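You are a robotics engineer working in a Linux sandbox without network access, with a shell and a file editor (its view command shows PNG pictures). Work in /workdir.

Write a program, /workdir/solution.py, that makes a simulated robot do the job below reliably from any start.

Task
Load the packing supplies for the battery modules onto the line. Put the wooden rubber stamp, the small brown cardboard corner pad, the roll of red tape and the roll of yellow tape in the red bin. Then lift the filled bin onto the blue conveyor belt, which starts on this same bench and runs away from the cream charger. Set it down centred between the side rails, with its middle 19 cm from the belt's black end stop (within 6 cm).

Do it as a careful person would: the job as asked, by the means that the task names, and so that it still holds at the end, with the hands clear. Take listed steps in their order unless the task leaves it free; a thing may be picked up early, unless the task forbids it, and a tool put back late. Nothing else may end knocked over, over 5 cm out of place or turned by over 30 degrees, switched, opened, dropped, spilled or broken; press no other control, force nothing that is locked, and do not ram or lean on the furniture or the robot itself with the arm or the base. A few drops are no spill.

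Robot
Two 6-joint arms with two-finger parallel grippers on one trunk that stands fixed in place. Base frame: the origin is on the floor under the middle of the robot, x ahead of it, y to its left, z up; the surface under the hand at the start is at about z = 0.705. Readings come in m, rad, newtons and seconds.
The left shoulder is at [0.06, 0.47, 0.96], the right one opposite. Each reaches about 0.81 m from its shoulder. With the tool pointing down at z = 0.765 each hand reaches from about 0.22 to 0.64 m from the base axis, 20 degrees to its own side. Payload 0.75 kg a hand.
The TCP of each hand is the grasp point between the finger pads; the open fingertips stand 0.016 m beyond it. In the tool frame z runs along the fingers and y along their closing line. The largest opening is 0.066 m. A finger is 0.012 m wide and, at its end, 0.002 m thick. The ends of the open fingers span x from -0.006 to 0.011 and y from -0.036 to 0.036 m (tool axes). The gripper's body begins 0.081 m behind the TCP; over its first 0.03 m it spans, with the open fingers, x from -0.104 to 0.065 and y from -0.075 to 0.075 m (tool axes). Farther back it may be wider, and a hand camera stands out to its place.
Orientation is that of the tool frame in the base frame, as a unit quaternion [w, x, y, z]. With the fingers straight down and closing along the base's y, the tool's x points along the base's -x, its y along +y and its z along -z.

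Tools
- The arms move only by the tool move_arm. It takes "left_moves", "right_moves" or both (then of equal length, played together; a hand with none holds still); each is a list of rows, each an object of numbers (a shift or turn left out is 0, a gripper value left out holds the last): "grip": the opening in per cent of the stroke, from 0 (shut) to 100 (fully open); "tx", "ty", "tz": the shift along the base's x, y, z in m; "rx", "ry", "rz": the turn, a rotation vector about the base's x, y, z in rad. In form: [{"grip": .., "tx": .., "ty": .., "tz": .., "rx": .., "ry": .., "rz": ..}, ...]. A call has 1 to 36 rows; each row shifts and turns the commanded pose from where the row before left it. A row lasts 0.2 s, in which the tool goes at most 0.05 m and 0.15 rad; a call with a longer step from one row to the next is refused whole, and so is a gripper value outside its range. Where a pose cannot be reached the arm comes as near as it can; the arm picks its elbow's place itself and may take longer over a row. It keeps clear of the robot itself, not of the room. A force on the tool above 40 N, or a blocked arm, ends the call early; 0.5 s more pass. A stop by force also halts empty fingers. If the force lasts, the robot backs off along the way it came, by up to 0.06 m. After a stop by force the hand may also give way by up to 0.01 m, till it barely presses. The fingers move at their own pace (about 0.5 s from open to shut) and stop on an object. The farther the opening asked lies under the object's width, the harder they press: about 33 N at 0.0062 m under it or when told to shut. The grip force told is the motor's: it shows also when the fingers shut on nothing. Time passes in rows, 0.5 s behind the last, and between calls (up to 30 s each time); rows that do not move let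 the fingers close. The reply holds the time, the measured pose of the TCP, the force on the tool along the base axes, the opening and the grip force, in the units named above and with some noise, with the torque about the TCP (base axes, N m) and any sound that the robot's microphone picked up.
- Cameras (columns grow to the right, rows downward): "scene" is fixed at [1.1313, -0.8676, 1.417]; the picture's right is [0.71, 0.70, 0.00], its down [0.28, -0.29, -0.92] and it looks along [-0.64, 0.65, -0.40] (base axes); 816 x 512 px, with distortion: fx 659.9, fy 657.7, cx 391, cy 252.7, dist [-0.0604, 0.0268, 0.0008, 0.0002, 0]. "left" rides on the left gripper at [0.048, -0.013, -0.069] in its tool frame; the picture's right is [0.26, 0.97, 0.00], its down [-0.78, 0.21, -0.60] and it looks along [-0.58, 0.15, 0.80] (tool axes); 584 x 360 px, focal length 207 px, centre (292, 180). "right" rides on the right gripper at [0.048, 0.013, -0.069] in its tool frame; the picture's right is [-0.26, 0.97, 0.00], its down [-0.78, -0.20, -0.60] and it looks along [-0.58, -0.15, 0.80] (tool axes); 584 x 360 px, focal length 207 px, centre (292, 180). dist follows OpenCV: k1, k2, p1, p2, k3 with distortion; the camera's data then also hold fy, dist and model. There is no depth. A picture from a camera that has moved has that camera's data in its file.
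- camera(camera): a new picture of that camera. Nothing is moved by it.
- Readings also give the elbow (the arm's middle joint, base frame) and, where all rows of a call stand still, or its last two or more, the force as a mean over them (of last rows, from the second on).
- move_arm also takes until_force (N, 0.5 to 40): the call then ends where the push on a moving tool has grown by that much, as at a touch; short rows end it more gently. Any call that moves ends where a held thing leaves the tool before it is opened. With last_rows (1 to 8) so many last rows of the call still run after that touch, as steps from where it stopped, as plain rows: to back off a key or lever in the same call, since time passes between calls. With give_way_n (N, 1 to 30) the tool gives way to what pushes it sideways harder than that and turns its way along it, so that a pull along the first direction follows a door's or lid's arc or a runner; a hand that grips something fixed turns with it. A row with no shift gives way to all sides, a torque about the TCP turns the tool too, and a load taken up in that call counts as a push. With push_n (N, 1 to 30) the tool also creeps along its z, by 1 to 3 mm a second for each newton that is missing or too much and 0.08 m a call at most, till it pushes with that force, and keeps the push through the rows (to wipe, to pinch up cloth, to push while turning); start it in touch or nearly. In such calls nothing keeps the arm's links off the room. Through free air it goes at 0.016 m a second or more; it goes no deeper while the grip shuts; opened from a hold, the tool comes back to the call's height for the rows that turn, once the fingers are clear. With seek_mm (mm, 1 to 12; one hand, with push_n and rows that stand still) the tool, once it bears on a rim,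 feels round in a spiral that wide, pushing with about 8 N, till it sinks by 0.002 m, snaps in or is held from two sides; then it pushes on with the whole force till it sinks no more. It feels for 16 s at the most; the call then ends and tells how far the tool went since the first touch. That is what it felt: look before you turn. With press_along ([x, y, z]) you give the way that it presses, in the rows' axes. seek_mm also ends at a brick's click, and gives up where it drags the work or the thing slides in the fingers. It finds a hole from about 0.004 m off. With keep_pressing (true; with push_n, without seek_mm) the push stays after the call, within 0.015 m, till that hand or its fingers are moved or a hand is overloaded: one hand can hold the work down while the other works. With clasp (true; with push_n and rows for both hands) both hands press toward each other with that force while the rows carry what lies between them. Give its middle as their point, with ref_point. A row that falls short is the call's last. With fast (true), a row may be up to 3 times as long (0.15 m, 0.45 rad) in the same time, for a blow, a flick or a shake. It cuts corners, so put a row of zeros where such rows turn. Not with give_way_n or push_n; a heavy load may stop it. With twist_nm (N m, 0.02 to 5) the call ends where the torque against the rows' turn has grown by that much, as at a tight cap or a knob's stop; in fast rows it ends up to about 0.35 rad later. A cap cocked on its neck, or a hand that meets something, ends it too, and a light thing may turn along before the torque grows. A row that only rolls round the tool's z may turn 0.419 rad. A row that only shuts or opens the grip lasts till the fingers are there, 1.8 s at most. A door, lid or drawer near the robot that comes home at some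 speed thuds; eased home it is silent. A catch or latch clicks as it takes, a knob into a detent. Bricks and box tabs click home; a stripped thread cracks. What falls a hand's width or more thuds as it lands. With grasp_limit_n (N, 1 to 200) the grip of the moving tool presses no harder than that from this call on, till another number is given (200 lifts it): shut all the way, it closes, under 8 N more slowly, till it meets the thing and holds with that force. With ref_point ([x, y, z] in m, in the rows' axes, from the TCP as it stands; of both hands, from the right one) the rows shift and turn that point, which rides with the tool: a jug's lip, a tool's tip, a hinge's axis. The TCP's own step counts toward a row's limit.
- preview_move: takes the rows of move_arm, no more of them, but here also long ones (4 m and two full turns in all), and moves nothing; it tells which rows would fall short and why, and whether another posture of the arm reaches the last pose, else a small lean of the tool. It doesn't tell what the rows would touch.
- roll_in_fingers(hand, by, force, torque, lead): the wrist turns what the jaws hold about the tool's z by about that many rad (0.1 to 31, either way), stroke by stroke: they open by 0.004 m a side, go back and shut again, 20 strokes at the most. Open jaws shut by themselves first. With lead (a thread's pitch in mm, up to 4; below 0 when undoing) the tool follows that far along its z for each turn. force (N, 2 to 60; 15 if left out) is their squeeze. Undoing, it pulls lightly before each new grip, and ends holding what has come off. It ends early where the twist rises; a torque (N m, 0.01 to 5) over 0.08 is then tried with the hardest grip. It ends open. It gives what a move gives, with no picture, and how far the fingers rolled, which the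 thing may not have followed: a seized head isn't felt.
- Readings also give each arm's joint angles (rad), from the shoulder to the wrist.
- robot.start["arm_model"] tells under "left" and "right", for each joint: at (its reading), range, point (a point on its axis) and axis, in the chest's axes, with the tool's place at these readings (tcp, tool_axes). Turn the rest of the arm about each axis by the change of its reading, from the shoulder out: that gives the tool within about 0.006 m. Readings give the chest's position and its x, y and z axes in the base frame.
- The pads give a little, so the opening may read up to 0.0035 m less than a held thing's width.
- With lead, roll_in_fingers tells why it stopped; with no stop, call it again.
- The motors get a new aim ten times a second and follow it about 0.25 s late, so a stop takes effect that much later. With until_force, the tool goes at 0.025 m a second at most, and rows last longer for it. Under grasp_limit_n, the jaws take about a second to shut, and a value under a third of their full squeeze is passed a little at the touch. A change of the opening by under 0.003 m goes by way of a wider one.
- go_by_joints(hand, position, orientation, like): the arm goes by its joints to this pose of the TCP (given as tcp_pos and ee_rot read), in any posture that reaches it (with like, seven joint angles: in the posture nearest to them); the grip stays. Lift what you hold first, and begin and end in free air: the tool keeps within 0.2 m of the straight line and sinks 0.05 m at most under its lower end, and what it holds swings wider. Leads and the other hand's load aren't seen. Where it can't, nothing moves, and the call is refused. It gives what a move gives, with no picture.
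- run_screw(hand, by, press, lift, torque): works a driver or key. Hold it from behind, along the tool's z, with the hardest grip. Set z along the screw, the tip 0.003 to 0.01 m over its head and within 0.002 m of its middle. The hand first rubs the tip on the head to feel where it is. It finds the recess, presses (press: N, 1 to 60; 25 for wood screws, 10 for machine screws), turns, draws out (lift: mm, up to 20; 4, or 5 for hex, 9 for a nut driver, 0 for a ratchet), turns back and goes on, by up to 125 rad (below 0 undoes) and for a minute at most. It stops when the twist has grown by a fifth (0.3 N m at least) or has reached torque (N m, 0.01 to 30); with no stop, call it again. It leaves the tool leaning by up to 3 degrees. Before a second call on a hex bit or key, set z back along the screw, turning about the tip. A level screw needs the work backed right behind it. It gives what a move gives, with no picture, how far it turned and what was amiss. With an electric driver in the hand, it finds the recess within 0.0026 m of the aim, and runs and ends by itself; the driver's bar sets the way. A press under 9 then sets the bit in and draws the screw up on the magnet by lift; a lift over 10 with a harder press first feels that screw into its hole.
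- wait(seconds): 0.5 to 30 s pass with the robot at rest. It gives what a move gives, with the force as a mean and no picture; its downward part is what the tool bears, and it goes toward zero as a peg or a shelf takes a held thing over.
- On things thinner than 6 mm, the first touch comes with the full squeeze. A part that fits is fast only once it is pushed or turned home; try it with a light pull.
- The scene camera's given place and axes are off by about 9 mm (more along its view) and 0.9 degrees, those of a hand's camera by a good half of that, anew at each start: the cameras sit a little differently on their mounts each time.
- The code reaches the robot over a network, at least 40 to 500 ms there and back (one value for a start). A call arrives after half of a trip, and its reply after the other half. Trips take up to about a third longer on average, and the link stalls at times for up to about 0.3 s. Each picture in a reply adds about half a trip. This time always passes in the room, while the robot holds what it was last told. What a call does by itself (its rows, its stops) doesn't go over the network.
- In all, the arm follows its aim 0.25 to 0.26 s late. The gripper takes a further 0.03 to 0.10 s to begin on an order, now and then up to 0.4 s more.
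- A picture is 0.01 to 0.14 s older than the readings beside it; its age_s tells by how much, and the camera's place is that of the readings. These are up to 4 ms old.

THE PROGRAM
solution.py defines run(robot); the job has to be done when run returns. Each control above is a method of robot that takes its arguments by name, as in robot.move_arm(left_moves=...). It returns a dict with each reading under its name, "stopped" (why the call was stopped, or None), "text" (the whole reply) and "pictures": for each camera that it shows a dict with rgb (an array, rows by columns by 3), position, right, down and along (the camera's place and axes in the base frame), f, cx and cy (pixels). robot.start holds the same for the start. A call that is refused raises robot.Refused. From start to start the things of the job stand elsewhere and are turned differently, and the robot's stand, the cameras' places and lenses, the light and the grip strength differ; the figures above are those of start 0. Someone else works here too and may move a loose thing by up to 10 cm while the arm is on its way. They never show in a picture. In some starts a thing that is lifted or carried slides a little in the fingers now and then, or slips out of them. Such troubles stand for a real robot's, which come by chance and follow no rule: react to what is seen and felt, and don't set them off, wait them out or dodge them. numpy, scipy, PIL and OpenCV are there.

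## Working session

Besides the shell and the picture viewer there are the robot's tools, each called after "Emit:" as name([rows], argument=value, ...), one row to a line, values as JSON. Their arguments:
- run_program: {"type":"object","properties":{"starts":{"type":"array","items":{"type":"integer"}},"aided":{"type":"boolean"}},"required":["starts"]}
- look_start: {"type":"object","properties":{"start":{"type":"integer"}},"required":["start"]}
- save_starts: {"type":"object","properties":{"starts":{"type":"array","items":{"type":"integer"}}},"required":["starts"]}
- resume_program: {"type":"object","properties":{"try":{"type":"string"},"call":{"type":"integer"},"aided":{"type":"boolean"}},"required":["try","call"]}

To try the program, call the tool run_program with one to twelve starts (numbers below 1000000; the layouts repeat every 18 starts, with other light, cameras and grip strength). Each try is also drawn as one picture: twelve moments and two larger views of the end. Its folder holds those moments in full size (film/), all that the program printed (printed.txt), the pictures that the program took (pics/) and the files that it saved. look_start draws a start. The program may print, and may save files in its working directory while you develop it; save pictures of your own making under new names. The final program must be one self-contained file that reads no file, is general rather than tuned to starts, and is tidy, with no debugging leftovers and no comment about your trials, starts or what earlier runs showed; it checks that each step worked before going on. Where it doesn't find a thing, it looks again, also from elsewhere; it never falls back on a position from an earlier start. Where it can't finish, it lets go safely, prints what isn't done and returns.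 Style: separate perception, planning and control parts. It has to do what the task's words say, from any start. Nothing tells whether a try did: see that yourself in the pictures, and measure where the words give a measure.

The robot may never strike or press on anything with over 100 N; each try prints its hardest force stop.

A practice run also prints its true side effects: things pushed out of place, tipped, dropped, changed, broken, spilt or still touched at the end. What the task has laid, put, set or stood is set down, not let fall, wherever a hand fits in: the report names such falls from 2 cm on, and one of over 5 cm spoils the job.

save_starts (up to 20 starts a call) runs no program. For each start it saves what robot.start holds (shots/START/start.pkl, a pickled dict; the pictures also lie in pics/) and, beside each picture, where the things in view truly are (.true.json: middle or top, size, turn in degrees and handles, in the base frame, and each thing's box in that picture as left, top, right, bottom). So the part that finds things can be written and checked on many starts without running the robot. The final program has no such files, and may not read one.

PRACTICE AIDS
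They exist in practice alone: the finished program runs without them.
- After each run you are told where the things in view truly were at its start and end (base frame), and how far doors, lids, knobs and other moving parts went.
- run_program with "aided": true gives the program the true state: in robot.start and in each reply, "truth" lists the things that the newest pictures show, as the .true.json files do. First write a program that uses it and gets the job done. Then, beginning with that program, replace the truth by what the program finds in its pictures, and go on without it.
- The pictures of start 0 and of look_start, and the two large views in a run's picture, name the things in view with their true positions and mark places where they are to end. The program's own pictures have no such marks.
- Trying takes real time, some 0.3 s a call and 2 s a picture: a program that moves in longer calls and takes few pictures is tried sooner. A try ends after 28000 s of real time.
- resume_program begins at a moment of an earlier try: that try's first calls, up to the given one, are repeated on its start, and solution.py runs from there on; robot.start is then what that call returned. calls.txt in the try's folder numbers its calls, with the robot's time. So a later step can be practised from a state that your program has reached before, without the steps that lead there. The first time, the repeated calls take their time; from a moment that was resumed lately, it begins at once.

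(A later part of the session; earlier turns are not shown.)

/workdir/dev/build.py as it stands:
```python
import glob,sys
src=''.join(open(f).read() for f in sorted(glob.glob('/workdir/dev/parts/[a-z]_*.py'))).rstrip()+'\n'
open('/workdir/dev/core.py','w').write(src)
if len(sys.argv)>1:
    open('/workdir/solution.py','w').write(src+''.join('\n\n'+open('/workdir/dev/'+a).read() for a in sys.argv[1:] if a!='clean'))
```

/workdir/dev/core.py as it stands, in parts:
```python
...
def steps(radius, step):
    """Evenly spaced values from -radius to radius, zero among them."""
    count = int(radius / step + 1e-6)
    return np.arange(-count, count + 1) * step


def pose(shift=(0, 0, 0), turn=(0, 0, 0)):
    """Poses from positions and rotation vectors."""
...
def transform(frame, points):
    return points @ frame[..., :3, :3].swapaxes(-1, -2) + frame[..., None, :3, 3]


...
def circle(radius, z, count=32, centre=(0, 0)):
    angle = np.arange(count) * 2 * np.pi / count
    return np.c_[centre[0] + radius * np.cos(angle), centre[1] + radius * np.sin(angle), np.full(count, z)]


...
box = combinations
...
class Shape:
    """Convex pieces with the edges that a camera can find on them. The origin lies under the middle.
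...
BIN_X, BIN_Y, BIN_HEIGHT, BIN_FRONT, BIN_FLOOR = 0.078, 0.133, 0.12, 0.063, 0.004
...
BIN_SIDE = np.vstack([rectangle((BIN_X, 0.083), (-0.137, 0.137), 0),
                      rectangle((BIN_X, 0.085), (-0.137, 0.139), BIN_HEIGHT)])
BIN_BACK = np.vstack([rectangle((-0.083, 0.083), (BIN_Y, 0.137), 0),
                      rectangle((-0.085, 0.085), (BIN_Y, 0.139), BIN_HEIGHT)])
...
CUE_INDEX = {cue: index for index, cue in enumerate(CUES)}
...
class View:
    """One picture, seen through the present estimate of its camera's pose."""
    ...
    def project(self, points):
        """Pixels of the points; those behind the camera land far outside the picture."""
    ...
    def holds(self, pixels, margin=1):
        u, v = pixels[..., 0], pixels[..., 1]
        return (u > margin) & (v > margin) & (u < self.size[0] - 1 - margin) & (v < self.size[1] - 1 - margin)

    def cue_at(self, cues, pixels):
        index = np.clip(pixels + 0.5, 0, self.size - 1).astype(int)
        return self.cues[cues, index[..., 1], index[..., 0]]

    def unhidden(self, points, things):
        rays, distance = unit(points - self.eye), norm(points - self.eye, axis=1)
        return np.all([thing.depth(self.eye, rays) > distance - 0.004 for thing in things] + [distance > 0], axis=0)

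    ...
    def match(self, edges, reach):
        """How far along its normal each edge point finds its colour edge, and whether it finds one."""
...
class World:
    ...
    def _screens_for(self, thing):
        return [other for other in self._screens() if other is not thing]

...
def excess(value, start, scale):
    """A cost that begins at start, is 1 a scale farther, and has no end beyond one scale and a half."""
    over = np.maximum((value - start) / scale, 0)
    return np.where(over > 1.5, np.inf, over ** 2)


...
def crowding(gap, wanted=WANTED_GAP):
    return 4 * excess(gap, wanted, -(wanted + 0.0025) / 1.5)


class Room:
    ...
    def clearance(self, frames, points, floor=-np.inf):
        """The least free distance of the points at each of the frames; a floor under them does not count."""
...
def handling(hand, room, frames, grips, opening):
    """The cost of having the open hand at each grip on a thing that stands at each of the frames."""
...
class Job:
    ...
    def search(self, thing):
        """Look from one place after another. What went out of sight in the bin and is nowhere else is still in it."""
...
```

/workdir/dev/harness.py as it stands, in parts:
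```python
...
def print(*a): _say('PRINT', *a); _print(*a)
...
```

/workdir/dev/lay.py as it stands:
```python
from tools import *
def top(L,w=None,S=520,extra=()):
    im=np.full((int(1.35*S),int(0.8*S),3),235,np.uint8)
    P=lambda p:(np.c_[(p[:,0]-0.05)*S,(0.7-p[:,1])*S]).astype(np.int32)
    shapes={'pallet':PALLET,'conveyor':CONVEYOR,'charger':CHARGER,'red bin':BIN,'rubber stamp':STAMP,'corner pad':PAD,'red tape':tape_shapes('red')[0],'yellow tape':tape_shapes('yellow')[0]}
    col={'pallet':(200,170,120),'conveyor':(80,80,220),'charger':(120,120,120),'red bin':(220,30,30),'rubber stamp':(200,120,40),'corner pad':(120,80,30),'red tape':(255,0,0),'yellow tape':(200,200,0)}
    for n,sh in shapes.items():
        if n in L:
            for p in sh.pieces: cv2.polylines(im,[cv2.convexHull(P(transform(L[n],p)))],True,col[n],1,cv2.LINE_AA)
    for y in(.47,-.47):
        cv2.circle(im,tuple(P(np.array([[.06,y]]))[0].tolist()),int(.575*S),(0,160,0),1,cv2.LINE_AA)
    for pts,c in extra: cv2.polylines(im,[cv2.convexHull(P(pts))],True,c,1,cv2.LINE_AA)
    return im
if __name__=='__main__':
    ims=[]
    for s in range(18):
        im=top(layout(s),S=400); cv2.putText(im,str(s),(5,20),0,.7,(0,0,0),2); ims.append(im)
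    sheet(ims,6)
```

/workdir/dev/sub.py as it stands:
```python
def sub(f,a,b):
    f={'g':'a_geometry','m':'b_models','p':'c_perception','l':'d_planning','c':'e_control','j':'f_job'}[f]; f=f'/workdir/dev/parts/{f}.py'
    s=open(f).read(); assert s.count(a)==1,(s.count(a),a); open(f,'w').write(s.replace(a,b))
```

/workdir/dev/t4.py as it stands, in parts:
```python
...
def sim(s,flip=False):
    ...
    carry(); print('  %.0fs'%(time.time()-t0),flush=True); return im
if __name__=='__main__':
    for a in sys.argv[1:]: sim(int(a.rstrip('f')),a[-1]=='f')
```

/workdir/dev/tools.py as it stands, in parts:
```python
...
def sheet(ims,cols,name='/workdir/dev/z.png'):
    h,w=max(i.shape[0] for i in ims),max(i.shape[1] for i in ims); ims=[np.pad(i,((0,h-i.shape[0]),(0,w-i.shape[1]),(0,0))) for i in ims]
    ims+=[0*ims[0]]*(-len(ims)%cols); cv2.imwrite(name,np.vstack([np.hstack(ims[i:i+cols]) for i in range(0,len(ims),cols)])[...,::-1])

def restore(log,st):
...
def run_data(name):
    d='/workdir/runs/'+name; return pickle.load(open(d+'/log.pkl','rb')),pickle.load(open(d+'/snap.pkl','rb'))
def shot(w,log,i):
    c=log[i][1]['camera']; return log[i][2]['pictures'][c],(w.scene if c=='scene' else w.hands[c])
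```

```bash
cd /workdir/dev; export OMP_NUM_THREADS=1; python t4.py 15f 2>&1 | cut -c1-215; python - <<'E'
from tools import *
log,S=run_data('016_start29'); ims=[]
def wire(w,v,im,scale,P,col):
    q=v.project(transform(w.bin.frame,P))
    for p in q[v.holds(q)]: cv2.circle(im,tuple(np.round(((p+.5)*scale-.5)*8).astype(int)),8,col,-1,shift=3)
ks=[i for i in sorted(S) if log[i][0]=='camera' and log[i][1]['camera']=='left']
print(ks)
for i in (19,21,44,136):
    w=restore(log,S[i]); pic,cam=shot(w,log,i); v=View(pic,cam); im=cv2.resize(pic['rgb'],None,fx=1.3,fy=1.3,interpolation=cv2.INTER_CUBIC)
    for y,c in((0.139,(0,255,0)),(0.133,(255,255,0)),(0.123,(0,255,255)),(0.113,(255,255,255))): wire(w,v,im,1.3,box(steps(0.078,0.013),[y],[0.12]),c)
    ims.append(im)
sheet(ims,2)
E
```

```text
== layout 15
  bin l 6.8 (0.57,0.11) yaw   2 lean -5 tilt-21 d0.562 bend 58 roll 12 spin  46 gap 40 | lift 0.025 gap 21 turn -2 dmax 0.566 [-0.08, -0.02, 0.085]
  rubber r  7.6 (0.52,-0.13) yaw  15 lean  0 tilt-20 d0.509 bend 46 roll 11 spin -31 gap 40 -> (0.50,-0.04) yaw  30 lean  0 tilt-20 d0.554 bend 53 roll  7 spin -19 gap 40 
  rubber l  3.9 (0.50,-0.04) yaw -60 lean  0 tilt-40 d0.551 bend 30 roll 17 spin -25 gap 10 -> (0.45,0.12) yaw-120 lean  0 tilt-40 d0.512 bend 69 roll 43 spin-111 gap 13 [-84. -36.   4.]
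  SLIDE right 23.22032847781864 [-0.2  0.   0. ] 1s
  corner r 11.5 (0.48,-0.23) yaw -27 lean  8 tilt  0 d0.460 bend 39 roll  7 spin -50 gap 11 -> (0.50,-0.09) yaw -45 lean  8 tilt -0 d0.555 bend 62 roll  1 spin -86 gap 15 
  corner l  6.5 (0.48,-0.07) yaw -45 lean -0 tilt-40 d0.556 bend 26 roll 12 spin  17 gap 15 -> (0.57,0.16) yaw   0 lean  0 tilt-40 d0.496 bend 32 roll 51 spin  79 gap  4 [60.  0.  4.]
  red ta r  9.6 (0.39,-0.27) yaw  36 lean  0 tilt 20 d0.457 bend 63 roll  2 spin   3 gap 15 -> (0.50,-0.05) yaw 195 lean  0 tilt 20 d0.551 bend 51 roll 14 spin 140 gap 15 
  red ta l  5.8 (0.47,-0.03) yaw -75 lean  8 tilt-20 d0.573 bend 52 roll  2 spin -28 gap 10 -> (0.47,0.19) yaw  90 lean  8 tilt-20 d0.561 bend 89 roll 11 spin 129 gap 13 [-84.  36.   4.]
  yellow r 16.7 (0.62,-0.15) yaw  30 lean  0 tilt-30 d0.541 bend 34 roll  0 spin   1 gap 15 -> (0.51,-0.06) yaw  45 lean  0 tilt-30 d0.512 bend 28 roll  4 spin   6 gap 15 
  yellow l 12.7 (0.52,-0.03) yaw -60 lean 16 tilt-30 d0.567 bend 38 roll 14 spin  -6 gap 10 -> (0.54,0.12) yaw-105 lean 16 tilt-30 d0.522 bend 44 roll 38 spin-105 gap 10 [-12. -36.   4.]
  bin l 7.4 (0.53,0.23) yaw   0 lean -5 tilt -0 d0.528 bend 69 roll  5 spin  23 gap 30 | lift 0.040 gap 20 turn 90 dmax 0.543 [-0.08, 0.0, 0.085]
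  29s
[19, 21, 35, 44, 68, 70, 77, 82, 126, 128, 136, 141, 164, 166, 178, 183, 207, 209, 216, 222, 225, 227, 246, 255, 257]
```

View /workdir/dev/z.png

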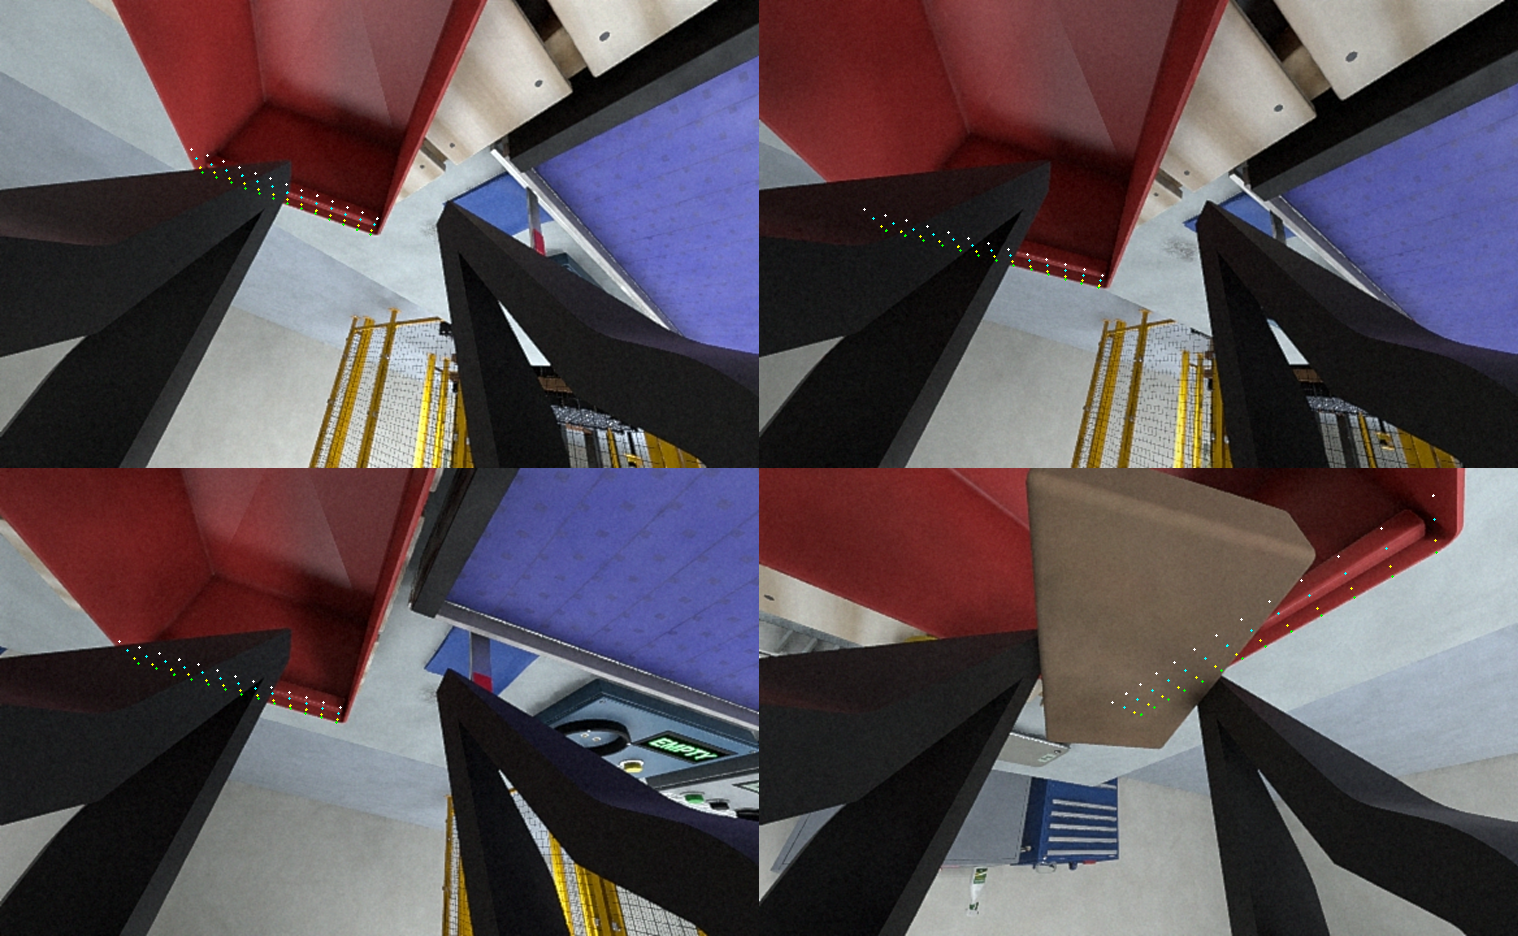

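```bash
cd /workdir/dev; export OMP_NUM_THREADS=1
python - <<'E'
from sub import sub
sub('m','''# The bin is low at its front. Its other walls carry a lip, so they are wider at the top.
''','''# The bin is low at its front, where it has a label. Its other walls are wider at the top, and its back has a ledge.
''')
sub('m','''BIN = Shape(
    body=[BIN_SIDE, BIN_SIDE * (-1, 1, 1), BIN_BACK,
''','''BIN_BACK_PROBES = box(steps(0.05, 0.0125), [0.137], (0.025, 0.035, 0.045, 0.075, 0.085, 0.095, 0.105))
BIN = Shape(
    body=[BIN_SIDE, BIN_SIDE * (-1, 1, 1), BIN_BACK, box((-0.074, 0.074), (0.122, BIN_Y), (0.102, 0.113)),
''')
sub('p','''    def evidence(self, thing, others):''','''    def flaws(self, points, cue, others):
        """How many of the points are in sight but lack the cue."""
        pixels = self.project(points)
        return np.sum(self.holds(pixels, 3) & self.unhidden(points, others) & (self.cue_at(CUE_INDEX[cue], pixels) < 0.4))

    def evidence(self, thing, others):''')
sub('p','''                item.frame = self.bin.frame @ place
        return view
''','''                item.frame = self.bin.frame @ place
        if self.bin.seen and self.bin not in carried:
            self._tell_front_from_back(view)
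        return view

    def _tell_front_from_back(self, view):
        """The bin's outline is much the same either way round, but only its back is red all over."""
        turned = self.bin.frame @ pose(turn=np.pi * Z)
        as_is, if_turned = (view.flaws(transform(frame, BIN_BACK_PROBES), "red", self._screens_for(self.bin))
                            for frame in (self.bin.frame, turned))
        self._votes_for_turning = max(self._votes_for_turning + as_is - if_turned, -5)
        if self._votes_for_turning > 8:
            self.bin.frame, self._votes_for_turning = turned, -5
''')
sub('p','''        self.things = [self.bin, self.pallet, self.conveyor, self.charger, *self.supplies]
''','''        self.things = [self.bin, self.pallet, self.conveyor, self.charger, *self.supplies]
        self._robot, self._votes_for_turning = [], 0
''')
sub('l','''def crowding(gap, wanted=WANTED_GAP):
    return 4 * excess(gap, wanted, -(wanted + 0.0025) / 1.5)
''','''def crowding(gap, wanted=WANTED_GAP, least=GRAZING_GAP):
    return 4 * excess(gap, wanted, (least - wanted) / 1.5)
''')
sub('l','''WANTED_GAP = 0.014
''','''# Fingers may graze a fixture to get at a thing, but nothing may touch the bin when a thing is set down.
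WANTED_GAP, SETTING_GAP, GRAZING_GAP = 0.014, 0.002, -0.0025
''')
sub('l','''def handling(hand, room, frames, grips, opening):''','''def handling(hand, room, frames, grips, opening, least_gap=GRAZING_GAP):''')
sub('l','''        cost[able] += crowding(room.clearance(tools[able], skin, flat[i + able.nonzero()[0], 2, 3]))
''','''        cost[able] += crowding(room.clearance(tools[able], skin, flat[i + able.nonzero()[0], 2, 3]), least=least_gap)
''')
sub('l','''        crowded = crowding(room.clearance(rests, shape.skin, rests[..., 2, 3]))
''','''        crowded = crowding(room.clearance(rests, shape.skin, rests[..., 2, 3]), least=SETTING_GAP)
''')
sub('l','''grips, shape.handle.opening)
        return costs
''','''grips, shape.handle.opening, SETTING_GAP)
        return costs
''')
E
python build.py; awk 'length($0)>120{print FILENAME":"FNR": "$0}' parts/*.py
cat > t21.py <<'E'
from t4 import *
import t4,io,contextlib,re
t4.top=lambda *a,**k:None
def one(a):
    b=io.StringIO()
    with contextlib.redirect_stdout(b): sim(int(a.rstrip('f')),a[-1]=='f')
    o=[]
    for l in b.getvalue().split('\n'):
        if 'NO ' in l: o.append(l.strip())
        elif 'SLIDE' in l: o.append('S')
        elif '->' in l:
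            m=re.match(r'\s+(.{6}) (\w) *([\d.]+)',l); g=re.findall(r'gap *(-?\d+)',l)
            o.append('%s%s%s'%(m.group(1)[:3]+':',m.group(2),m.group(3))+('/g%s%s'%(g[1],re.sub(r'\s+',',',re.search(r'\[ *(.*?) +\S+\]',l).group(1).replace('.','')).join('[]')) if '[' in l else ''))
    print(a,' '.join(o),flush=True)
if __name__=='__main__':
    for a in sys.argv[1:]: one(a)
E
timeout 570 python t21.py 15 15f 1 11 13 14 16 17 5 7 9 0 2 3
```

```text
parts/c_perception.py:170:         return np.sum(self.holds(pixels, 3) & self.unhidden(points, others) & (self.cue_at(CUE_INDEX[cue], pixels) < 0.4))
15 rub:r9.6 rub:l6.2/g13[-60,-36] S cor:r13.9 cor:l7.0/g11[60,-12] red:r12.8 red:l8.4/g10[-72,36] yel:r15.5 yel:l11.5/g14[60,-12]
15f rub:r7.7 rub:l4.2/g13[-84,-36] S cor:r14.5 cor:l9.5/g4[60,0] red:r10.4 red:l6.1/g13[-84,36] yel:r17.6 yel:l13.1/g14[60,-0]
1 rub:l4.5/g13[-84,-36] cor:r13.5 cor:l2.2/g14[60,-12] red:r5.2 red:l2.0/g14[-60,36] yel:r7.3 yel:l4.2/g11[-12,-36]
11 rub:r5.5 rub:l2.4/g12[-84,-24] cor:r13.4 cor:l2.2/g14[60,-12] red:r5.2 red:l2.0/g14[-60,36] yel:r7.9 yel:l4.8/g8[-12,-36]
13 rub:l3.3/g13[-84,-36] cor:r6.1 cor:l2.1/g14[48,0] red:r5.0 red:l1.9/g13[-72,36] yel:r11.2 yel:l7.7/g7[-12,-36]
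14 rub:l3.3/g12[-84,-24] cor:r11.8 cor:l1.9/g11[48,12] red:r5.1 red:l2.0/g14[-60,36] yel:r12.2 yel:l9.2/g14[48,12]
16 rub:r5.5 rub:l2.4/g12[-84,-24] cor:r7.2 cor:l2.1/g14[48,0] red:r5.2 red:l2.1/g12[-72,36] yel:r9.0 yel:l5.9/g8[-12,-36]
17 rub:r6.9 rub:l3.8/g20[-84,0] cor:r11.1 cor:l1.7/g14[60,0] red:r9.4 red:l6.1/g11[-24,0] yel:r11.7 yel:l8.6/g13[-24,0]
5 rub:l3.4/g13[-84,-36] cor:r6.0 cor:l2.1/g14[48,0] red:r4.8 red:l1.7/g14[-72,36] yel:r5.2 yel:l2.2/g13[-24,-24]
7 rub:l3.6/g12[-84,-36] cor:r9.2 cor:l1.9/g11[48,12] red:r4.6 red:l1.5/g14[-72,24] yel:r12.2 yel:l9.2/g14[48,12]
9 rub:l3.2/g12[-84,-24] cor:r7.4 cor:l1.9/g11[48,12] red:r4.9 red:l1.9/g12[-84,36] yel:r12.2 yel:l9.2/g14[48,12]
0 rub:l3.0/g12[-84,-24] cor:r10.5 cor:l1.9/g11[48,12] red:r5.1 red:l1.8/g12[-84,36] yel:r12.2 yel:l9.2/g14[48,12]
2 rub:l5.4/g13[-60,-36] cor:r17.6 cor:l1.1/g14[60,-12] red:r5.0 red:l2.0/g13[-60,36] yel:r11.4 yel:l8.4/g7[0,-36]
3 rub:l3.5/g13[-84,-36] cor:r12.0 cor:l1.9/g11[48,12] red:r4.8 red:l1.7/g14[-72,36] yel:r7.7 yel:l4.7/g12[-24,-36]
```

```bash
cd /workdir/dev; export OMP_NUM_THREADS=1
python - <<'E'
from sub import sub
sub('l','''    return 4 * excess(gap, wanted, (least - wanted) / 1.5)
''','''    return np.where(gap < least, np.inf, 4 * excess(gap, wanted, (GRAZING_GAP - wanted) / 1.5))
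''')
sub('p','''        return np.sum(self.holds(pixels, 3) & self.unhidden(points, others) & (self.cue_at(CUE_INDEX[cue], pixels) < 0.4))
''','''        in_sight = self.holds(pixels, 3) & self.unhidden(points, others)
        return np.sum(in_sight & (self.cue_at(CUE_INDEX[cue], pixels) < 0.4))
''')
E
python build.py; timeout 570 python t21.py 15 15f 1 11 13 14 16 17 5 7 9 0 2 3 4 6 8 10 12
```

```text
15 rub:r9.6 rub:l5.9/g13[-60,-36] S cor:r12.2 cor:l8.1/g4[72,-0] red:r11.5 red:l7.6/g10[-72,36] yel:r17.5 yel:l13.5/g14[72,0]
15f rub:r7.6 rub:l3.9/g13[-84,-36] S cor:r11.5 cor:l6.5/g4[60,0] red:r9.6 red:l5.8/g13[-84,36] yel:r17.1 yel:l13.1/g14[60,-0]
1 rub:l4.0/g13[-84,-36] cor:r13.5 cor:l2.2/g11[60,0] red:r4.9 red:l1.7/g14[-60,36] yel:r5.3 yel:l2.2/g13[-12,-24]
11 rub:r5.3 rub:l2.2/g10[-84,-36] cor:r13.4 cor:l2.2/g14[60,-12] red:r4.6 red:l1.4/g14[-72,36] yel:r6.1 yel:l3.0/g8[-12,-36]
13 rub:l3.2/g11[-84,-36] cor:r5.9 cor:l1.8/g10[48,12] red:r4.8 red:l1.6/g14[-72,36] yel:r12.7 yel:l9.2/g14[48,12]
14 rub:l3.1/g11[-84,-36] cor:r11.5 cor:l1.6/g11[48,12] red:r4.5 red:l1.3/g14[-72,24] yel:r12.2 yel:l9.2/g14[48,12]
16 rub:r5.3 rub:l2.2/g10[-84,-36] cor:r6.9 cor:l1.9/g11[60,0] red:r4.5 red:l1.5/g14[-72,36] yel:r5.2 yel:l2.2/g13[-12,-24]
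17 rub:r6.5 rub:l3.3/g10[-96,-12] cor:r11.0 cor:l1.7/g14[60,0] red:r6.2 red:l3.1/g14[-48,36] yel:r4.5 yel:l1.5/g13[-24,-36]
5 rub:l3.4/g13[-84,-36] cor:r5.8 cor:l1.9/g11[60,0] red:r4.5 red:l1.4/g14[-72,36] yel:r4.4 yel:l1.4/g13[-24,-24]
7 rub:l3.4/g12[-84,-36] cor:r8.9 cor:l1.6/g11[48,12] red:r4.5 red:l1.4/g14[-72,36] yel:r12.1 yel:l9.1/g7[84,-36]
9 rub:l3.1/g12[-84,-24] cor:r7.1 cor:l1.7/g11[48,12] red:r4.5 red:l1.4/g12[-84,36] yel:r9.4 yel:l6.4/g5[-24,12]
0 rub:l2.9/g12[-84,-24] cor:r10.2 cor:l1.7/g11[48,12] red:r4.7 red:l1.4/g12[-84,36] yel:r9.4 yel:l6.4/g14[48,12]
2 rub:l5.3/g13[-60,-36] cor:r17.6 cor:l1.1/g14[60,-12] red:r4.7 red:l1.7/g13[-60,36] yel:r8.7 yel:l5.7/g7[0,-36]
3 rub:l3.5/g13[-84,-36] cor:r11.7 cor:l1.6/g11[48,12] red:r4.5 red:l1.4/g14[-72,36] yel:r6.5 yel:l3.5/g9[-24,-36]
4 rub:l2.3/g11[-84,-24] cor:r10.7 cor:l1.6/g11[48,12] red:r6.1 red:l3.0/g12[-24,36] yel:r6.5 yel:l3.5/g9[-24,-36]
6 rub:l5.3/g13[-60,-36] cor:r11.5 cor:l1.1/g14[60,-12] red:r4.9 red:l1.9/g12[-60,36] yel:r12.4 yel:l9.4/g14[60,-12]
```

```bash
cd /workdir/dev; export OMP_NUM_THREADS=1
python - <<'E'
from sub import sub
sub('l','''        crowded = crowding(room.clearance(rests, shape.skin, rests[..., 2, 3]), least=SETTING_GAP)
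''','''        crowded = crowding(room.clearance(rests, shape.skin, rests[..., 2, 3]))
''')
sub('l','''# Fingers may graze a fixture to get at a thing, but nothing may touch the bin when a thing is set down.''','''# The fingers may graze a fixture to get at a thing, but the hand must not bear on the bin as it sets a thing down.''')
E
python build.py; timeout 570 python t4.py 13 14 0 6 2>&1 | cut -c1-220
```

```text
== layout 13
  bin l 3.1 (0.47,0.22) yaw  36 lean -5 tilt  0 d0.478 bend 59 roll  2 spin  66 gap 40 | lift 0.040 gap 23 turn -36 dmax 0.487 [-0.08, 0.0, 0.085]
  rubber l  3.2 (0.41,-0.09) yaw -69 lean  0 tilt-30 d0.559 bend 43 roll  9 spin -18 gap 40 -> (0.40,0.17) yaw-120 lean  0 tilt-30 d0.453 bend 60 roll 35 spin-110 gap 11 [-84. -36.   4.]
  corner r  5.9 (0.56,-0.17) yaw  98 lean -8 tilt-10 d0.543 bend 49 roll  9 spin  75 gap 15 -> (0.41,0.01) yaw 105 lean -8 tilt-10 d0.550 bend 56 roll  4 spin  54 gap 15 
  corner l  1.8 (0.41,0.01) yaw -75 lean  0 tilt-10 d0.547 bend 59 roll  5 spin -25 gap 15 -> (0.54,0.22) yaw  45 lean  0 tilt-10 d0.533 bend 63 roll 11 spin  81 gap 10 [48. 12.  4.]
  red ta r  4.8 (0.40,-0.20) yaw  19 lean  0 tilt-10 d0.402 bend 27 roll  8 spin -29 gap 15 -> (0.38,0.01) yaw  90 lean  0 tilt-10 d0.552 bend 61 roll  7 spin  39 gap 15 
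  red ta l  1.6 (0.39,-0.00) yaw -60 lean  0 tilt-10 d0.542 bend 57 roll  1 spin  -5 gap 15 -> (0.44,0.24) yaw  90 lean  0 tilt-10 d0.465 bend 60 roll  9 spin 130 gap 14 [-72.  36.   4.]
  yellow r 11.8 (0.50,-0.06) yaw  45 lean  0 tilt-20 d0.530 bend 43 roll  1 spin   3 gap 15 -> (0.39,-0.02) yaw  60 lean  0 tilt-20 d0.490 bend 36 roll  4 spin   9 gap 15 
  yellow l  8.3 (0.43,-0.02) yaw -60 lean  8 tilt-30 d0.507 bend 27 roll  9 spin  -1 gap 15 -> (0.50,0.16) yaw-120 lean  8 tilt-30 d0.514 bend 60 roll 36 spin-117 gap  7 [-12. -36.   4.]
  bin l 8.0 (0.49,0.28) yaw  -0 lean -5 tilt -0 d0.471 bend 61 roll  5 spin  19 gap 14 | lift 0.040 gap 20 turn 90 dmax 0.545 [-0.08, 0.0, 0.085]
  50s
== layout 14
  bin l 3.0 (0.39,0.12) yaw   5 lean -5 tilt -0 d0.478 bend 60 roll  4 spin  48 gap 40 | lift 0.025 gap 21 turn -5 dmax 0.483 [-0.08, 0.0, 0.085]
  rubber l  3.1 (0.31,-0.13) yaw -79 lean -0 tilt-30 d0.557 bend 43 roll 10 spin -19 gap 34 -> (0.29,0.12) yaw-105 lean  0 tilt-30 d0.366 bend 38 roll 45 spin -94 gap 11 [-84. -36.   4.]
  corner r 11.5 (0.43,-0.23) yaw  19 lean -8 tilt-10 d0.421 bend 34 roll 19 spin -34 gap  1 -> (0.28,-0.04) yaw  90 lean -8 tilt-10 d0.437 bend 38 roll  4 spin  24 gap 15 
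  corner l  1.6 (0.28,-0.06) yaw -90 lean  0 tilt-10 d0.544 bend 58 roll  5 spin -26 gap 15 -> (0.42,0.17) yaw  45 lean  0 tilt-10 d0.472 bend 56 roll 12 spin  96 gap 11 [48. 12.  4.]
  red ta r  4.5 (0.28,-0.36) yaw  10 lean  0 tilt 10 d0.278 bend 29 roll  5 spin -10 gap 15 -> (0.31,-0.04) yaw  30 lean -0 tilt 10 d0.531 bend 73 roll  5 spin -26 gap 15 
  red ta l  1.3 (0.27,-0.03) yaw -75 lean  0 tilt  0 d0.544 bend 67 roll  0 spin  -8 gap 15 -> (0.33,0.18) yaw  90 lean  0 tilt  0 d0.394 bend 46 roll  0 spin 137 gap 14 [-72.  24.   4.]
  yellow l 11.5 (0.40,-0.11) yaw -45 lean  0 tilt-40 d0.551 bend 27 roll 25 spin  36 gap 15 -> (0.41,0.10) yaw -90 lean  0 tilt-40 d0.426 bend 36 roll 64 spin-107 gap 10 [ 12. -60.   4.]
  bin l 7.8 (0.37,0.23) yaw  -0 lean -5 tilt -0 d0.394 bend 52 roll  5 spin  32 gap 22 | lift 0.040 gap 20 turn 90 dmax 0.452 [-0.08, 0.0, 0.085]
  61s
== layout 0
  bin l 3.7 (0.48,0.16) yaw -41 lean -5 tilt  0 d0.533 bend 72 roll  5 spin  -8 gap 40 | lift 0.025 gap 17 turn 41 dmax 0.538 [-0.08, 0.0, 0.085]
  rubber l  2.9 (0.33,-0.12) yaw -60 lean -0 tilt-30 d0.551 bend 41 roll  5 spin   9 gap 40 -> (0.32,0.13) yaw-135 lean  0 tilt-30 d0.431 bend 60 roll 35 spin-116 gap 12 [-84. -24.   4.]
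  corner r 10.2 (0.46,-0.21) yaw   9 lean  8 tilt  0 d0.470 bend 45 roll 11 spin -13 gap  2 -> (0.32,-0.04) yaw  75 lean  8 tilt  0 d0.512 bend 64 roll  8 spin  22 gap 14 
  corner l  1.7 (0.31,-0.04) yaw-105 lean  0 tilt-10 d0.546 bend 61 roll  8 spin -47 gap 15 -> (0.46,0.17) yaw  45 lean  0 tilt-10 d0.496 bend 59 roll 12 spin  92 gap 11 [48. 12.  4.]
  red ta r  4.7 (0.28,-0.35) yaw  98 lean  0 tilt 10 d0.267 bend 24 roll 22 spin  42 gap 15 -> (0.29,-0.03) yaw 135 lean  0 tilt 10 d0.506 bend 64 roll 10 spin  64 gap 15 
  red ta l  1.4 (0.29,-0.02) yaw -90 lean  0 tilt  0 d0.545 bend 67 roll  0 spin -25 gap 15 -> (0.35,0.19) yaw  90 lean  0 tilt  0 d0.400 bend 46 roll  0 spin 134 gap 12 [-84.  36.   4.]
  yellow r  9.4 (0.44,-0.14) yaw  45 lean  0 tilt  0 d0.502 bend 60 roll  0 spin   5 gap 15 -> (0.35,-0.05) yaw  60 lean  0 tilt  0 d0.513 bend 61 roll  0 spin   5 gap 15 
  yellow l  6.4 (0.35,-0.03) yaw -60 lean  8 tilt-10 d0.544 bend 58 roll 10 spin   7 gap 15 -> (0.40,0.11) yaw-105 lean  8 tilt-10 d0.457 bend 42 roll  7 spin -67 gap  8 [-24. -36.   4.]
  bin l 7.3 (0.41,0.23) yaw   0 lean -5 tilt -0 d0.421 bend 55 roll  5 spin  29 gap 40 | lift 0.040 gap 21 turn 90 dmax 0.437 [-0.08, 0.0, 0.085]
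  53s
== layout 6
  bin l 2.4 (0.42,0.18) yaw  15 lean -5 tilt  0 d0.461 bend 58 roll  4 spin  51 gap 40 | lift 0.025 gap 21 turn -15 dmax 0.467 [0.08, 0.0, 0.085]
  rubber l  5.3 (0.38,-0.10) yaw -39 lean -0 tilt-40 d0.543 bend 34 roll 31 spin  48 gap 40 -> (0.39,0.12) yaw-120 lean  0 tilt-40 d0.464 bend 62 roll 47 spin-114 gap 13 [-60. -36.   4.]
  corner r 11.5 (0.57,-0.24) yaw -23 lean -8 tilt-10 d0.563 bend 66 roll 14 spin -57 gap  1 -> (0.36,-0.02) yaw 105 lean -8 tilt-10 d0.497 bend 46 roll  3 spin  52 gap 15 
  corner l  1.1 (0.36,-0.02) yaw -75 lean  0 tilt-10 d0.542 bend 57 roll  4 spin -19 gap 15 -> (0.51,0.14) yaw -60 lean  0 tilt-10 d0.528 bend 56 roll  5 spin -28 gap 14 [ 60. -12.   4.]
  red ta r  4.9 (0.31,-0.26) yaw   1 lean  0 tilt  0 d0.326 bend 26 roll  0 spin -39 gap 14 -> (0.37,-0.02) yaw  15 lean  0 tilt  0 d0.543 bend 67 roll  0 spin -40 gap 15 
  red ta l  1.9 (0.33,-0.01) yaw -75 lean  0 tilt  0 d0.554 bend 69 roll  0 spin -15 gap 15 -> (0.42,0.19) yaw  90 lean  0 tilt  0 d0.451 bend 53 roll  0 spin 128 gap 12 [-60.  36.   4.]
  yellow r 12.4 (0.48,-0.15) yaw  30 lean  0 tilt  0 d0.530 bend 64 roll  0 spin  -7 gap 15 -> (0.38,-0.03) yaw  45 lean  0 tilt  0 d0.539 bend 66 roll  0 spin  -9 gap 15 
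  yellow l  9.4 (0.34,-0.03) yaw -60 lean  0 tilt-10 d0.541 bend 56 roll  0 spin   1 gap 15 -> (0.49,0.13) yaw -60 lean  0 tilt-10 d0.520 bend 56 roll  5 spin -25 gap 14 [ 60. -12.  22.]
  bin l 7.2 (0.45,0.23) yaw  -0 lean -5 tilt  0 d0.458 bend 59 roll  5 spin  27 gap 40 | lift 0.040 gap 21 turn 90 dmax 0.468 [0.08, 0.0, 0.085]
  49s
```

```bash
cd /workdir/dev; ls; wc -l parts/*.py; awk 'length($0)>120' parts/*.py; ls ../runs | tail -20
```

```text
a.py
b.py
brief.py
build.py
c.py
col.py
core.py
core_before.py
d.py
drops.py
e.py
exp1.py
f.py
fing.py
g.py
h.py
harness.py
i.py
lay.py
m0.png
m1.png
m2.png
mkresume.py
mksnap.py
o1.txt
o2.txt
parts
parts_v1
parts_v2
parts_v3
parts_v4
poses.pkl
replay.py
resume.py
rp.py
st16.pkl
sub.py
summ.py
t1.py
t10.py
t11.py
t12.py
t13.py
t14.py
t15.py
t16.py
t17.py
t18.pkl
t18.py
t19.py
t2.py
t20.py
t21.py
t3.py
t4.py
t5.py
t6.py
t7.py
t8.py
t9.py
tab.py
tidy1.py
tools.py
util.py
v1_first_full.py
vis.py
z.png
z.py
z2.png
  134 parts/a_geometry.py
  270 parts/b_models.py
  641 parts/c_perception.py
  356 parts/d_planning.py
   99 parts/e_control.py
  307 parts/f_job.py
 1807 total
011_start6
011_start7
012_start16
013_start18
013_start19
013_start21
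013_start22
013_start23
013_start24
014_start16
015_start16
016_start25
016_start26
016_start27
016_start28
016_start29
016_start30
016_start31
016_start32
016_start33
```

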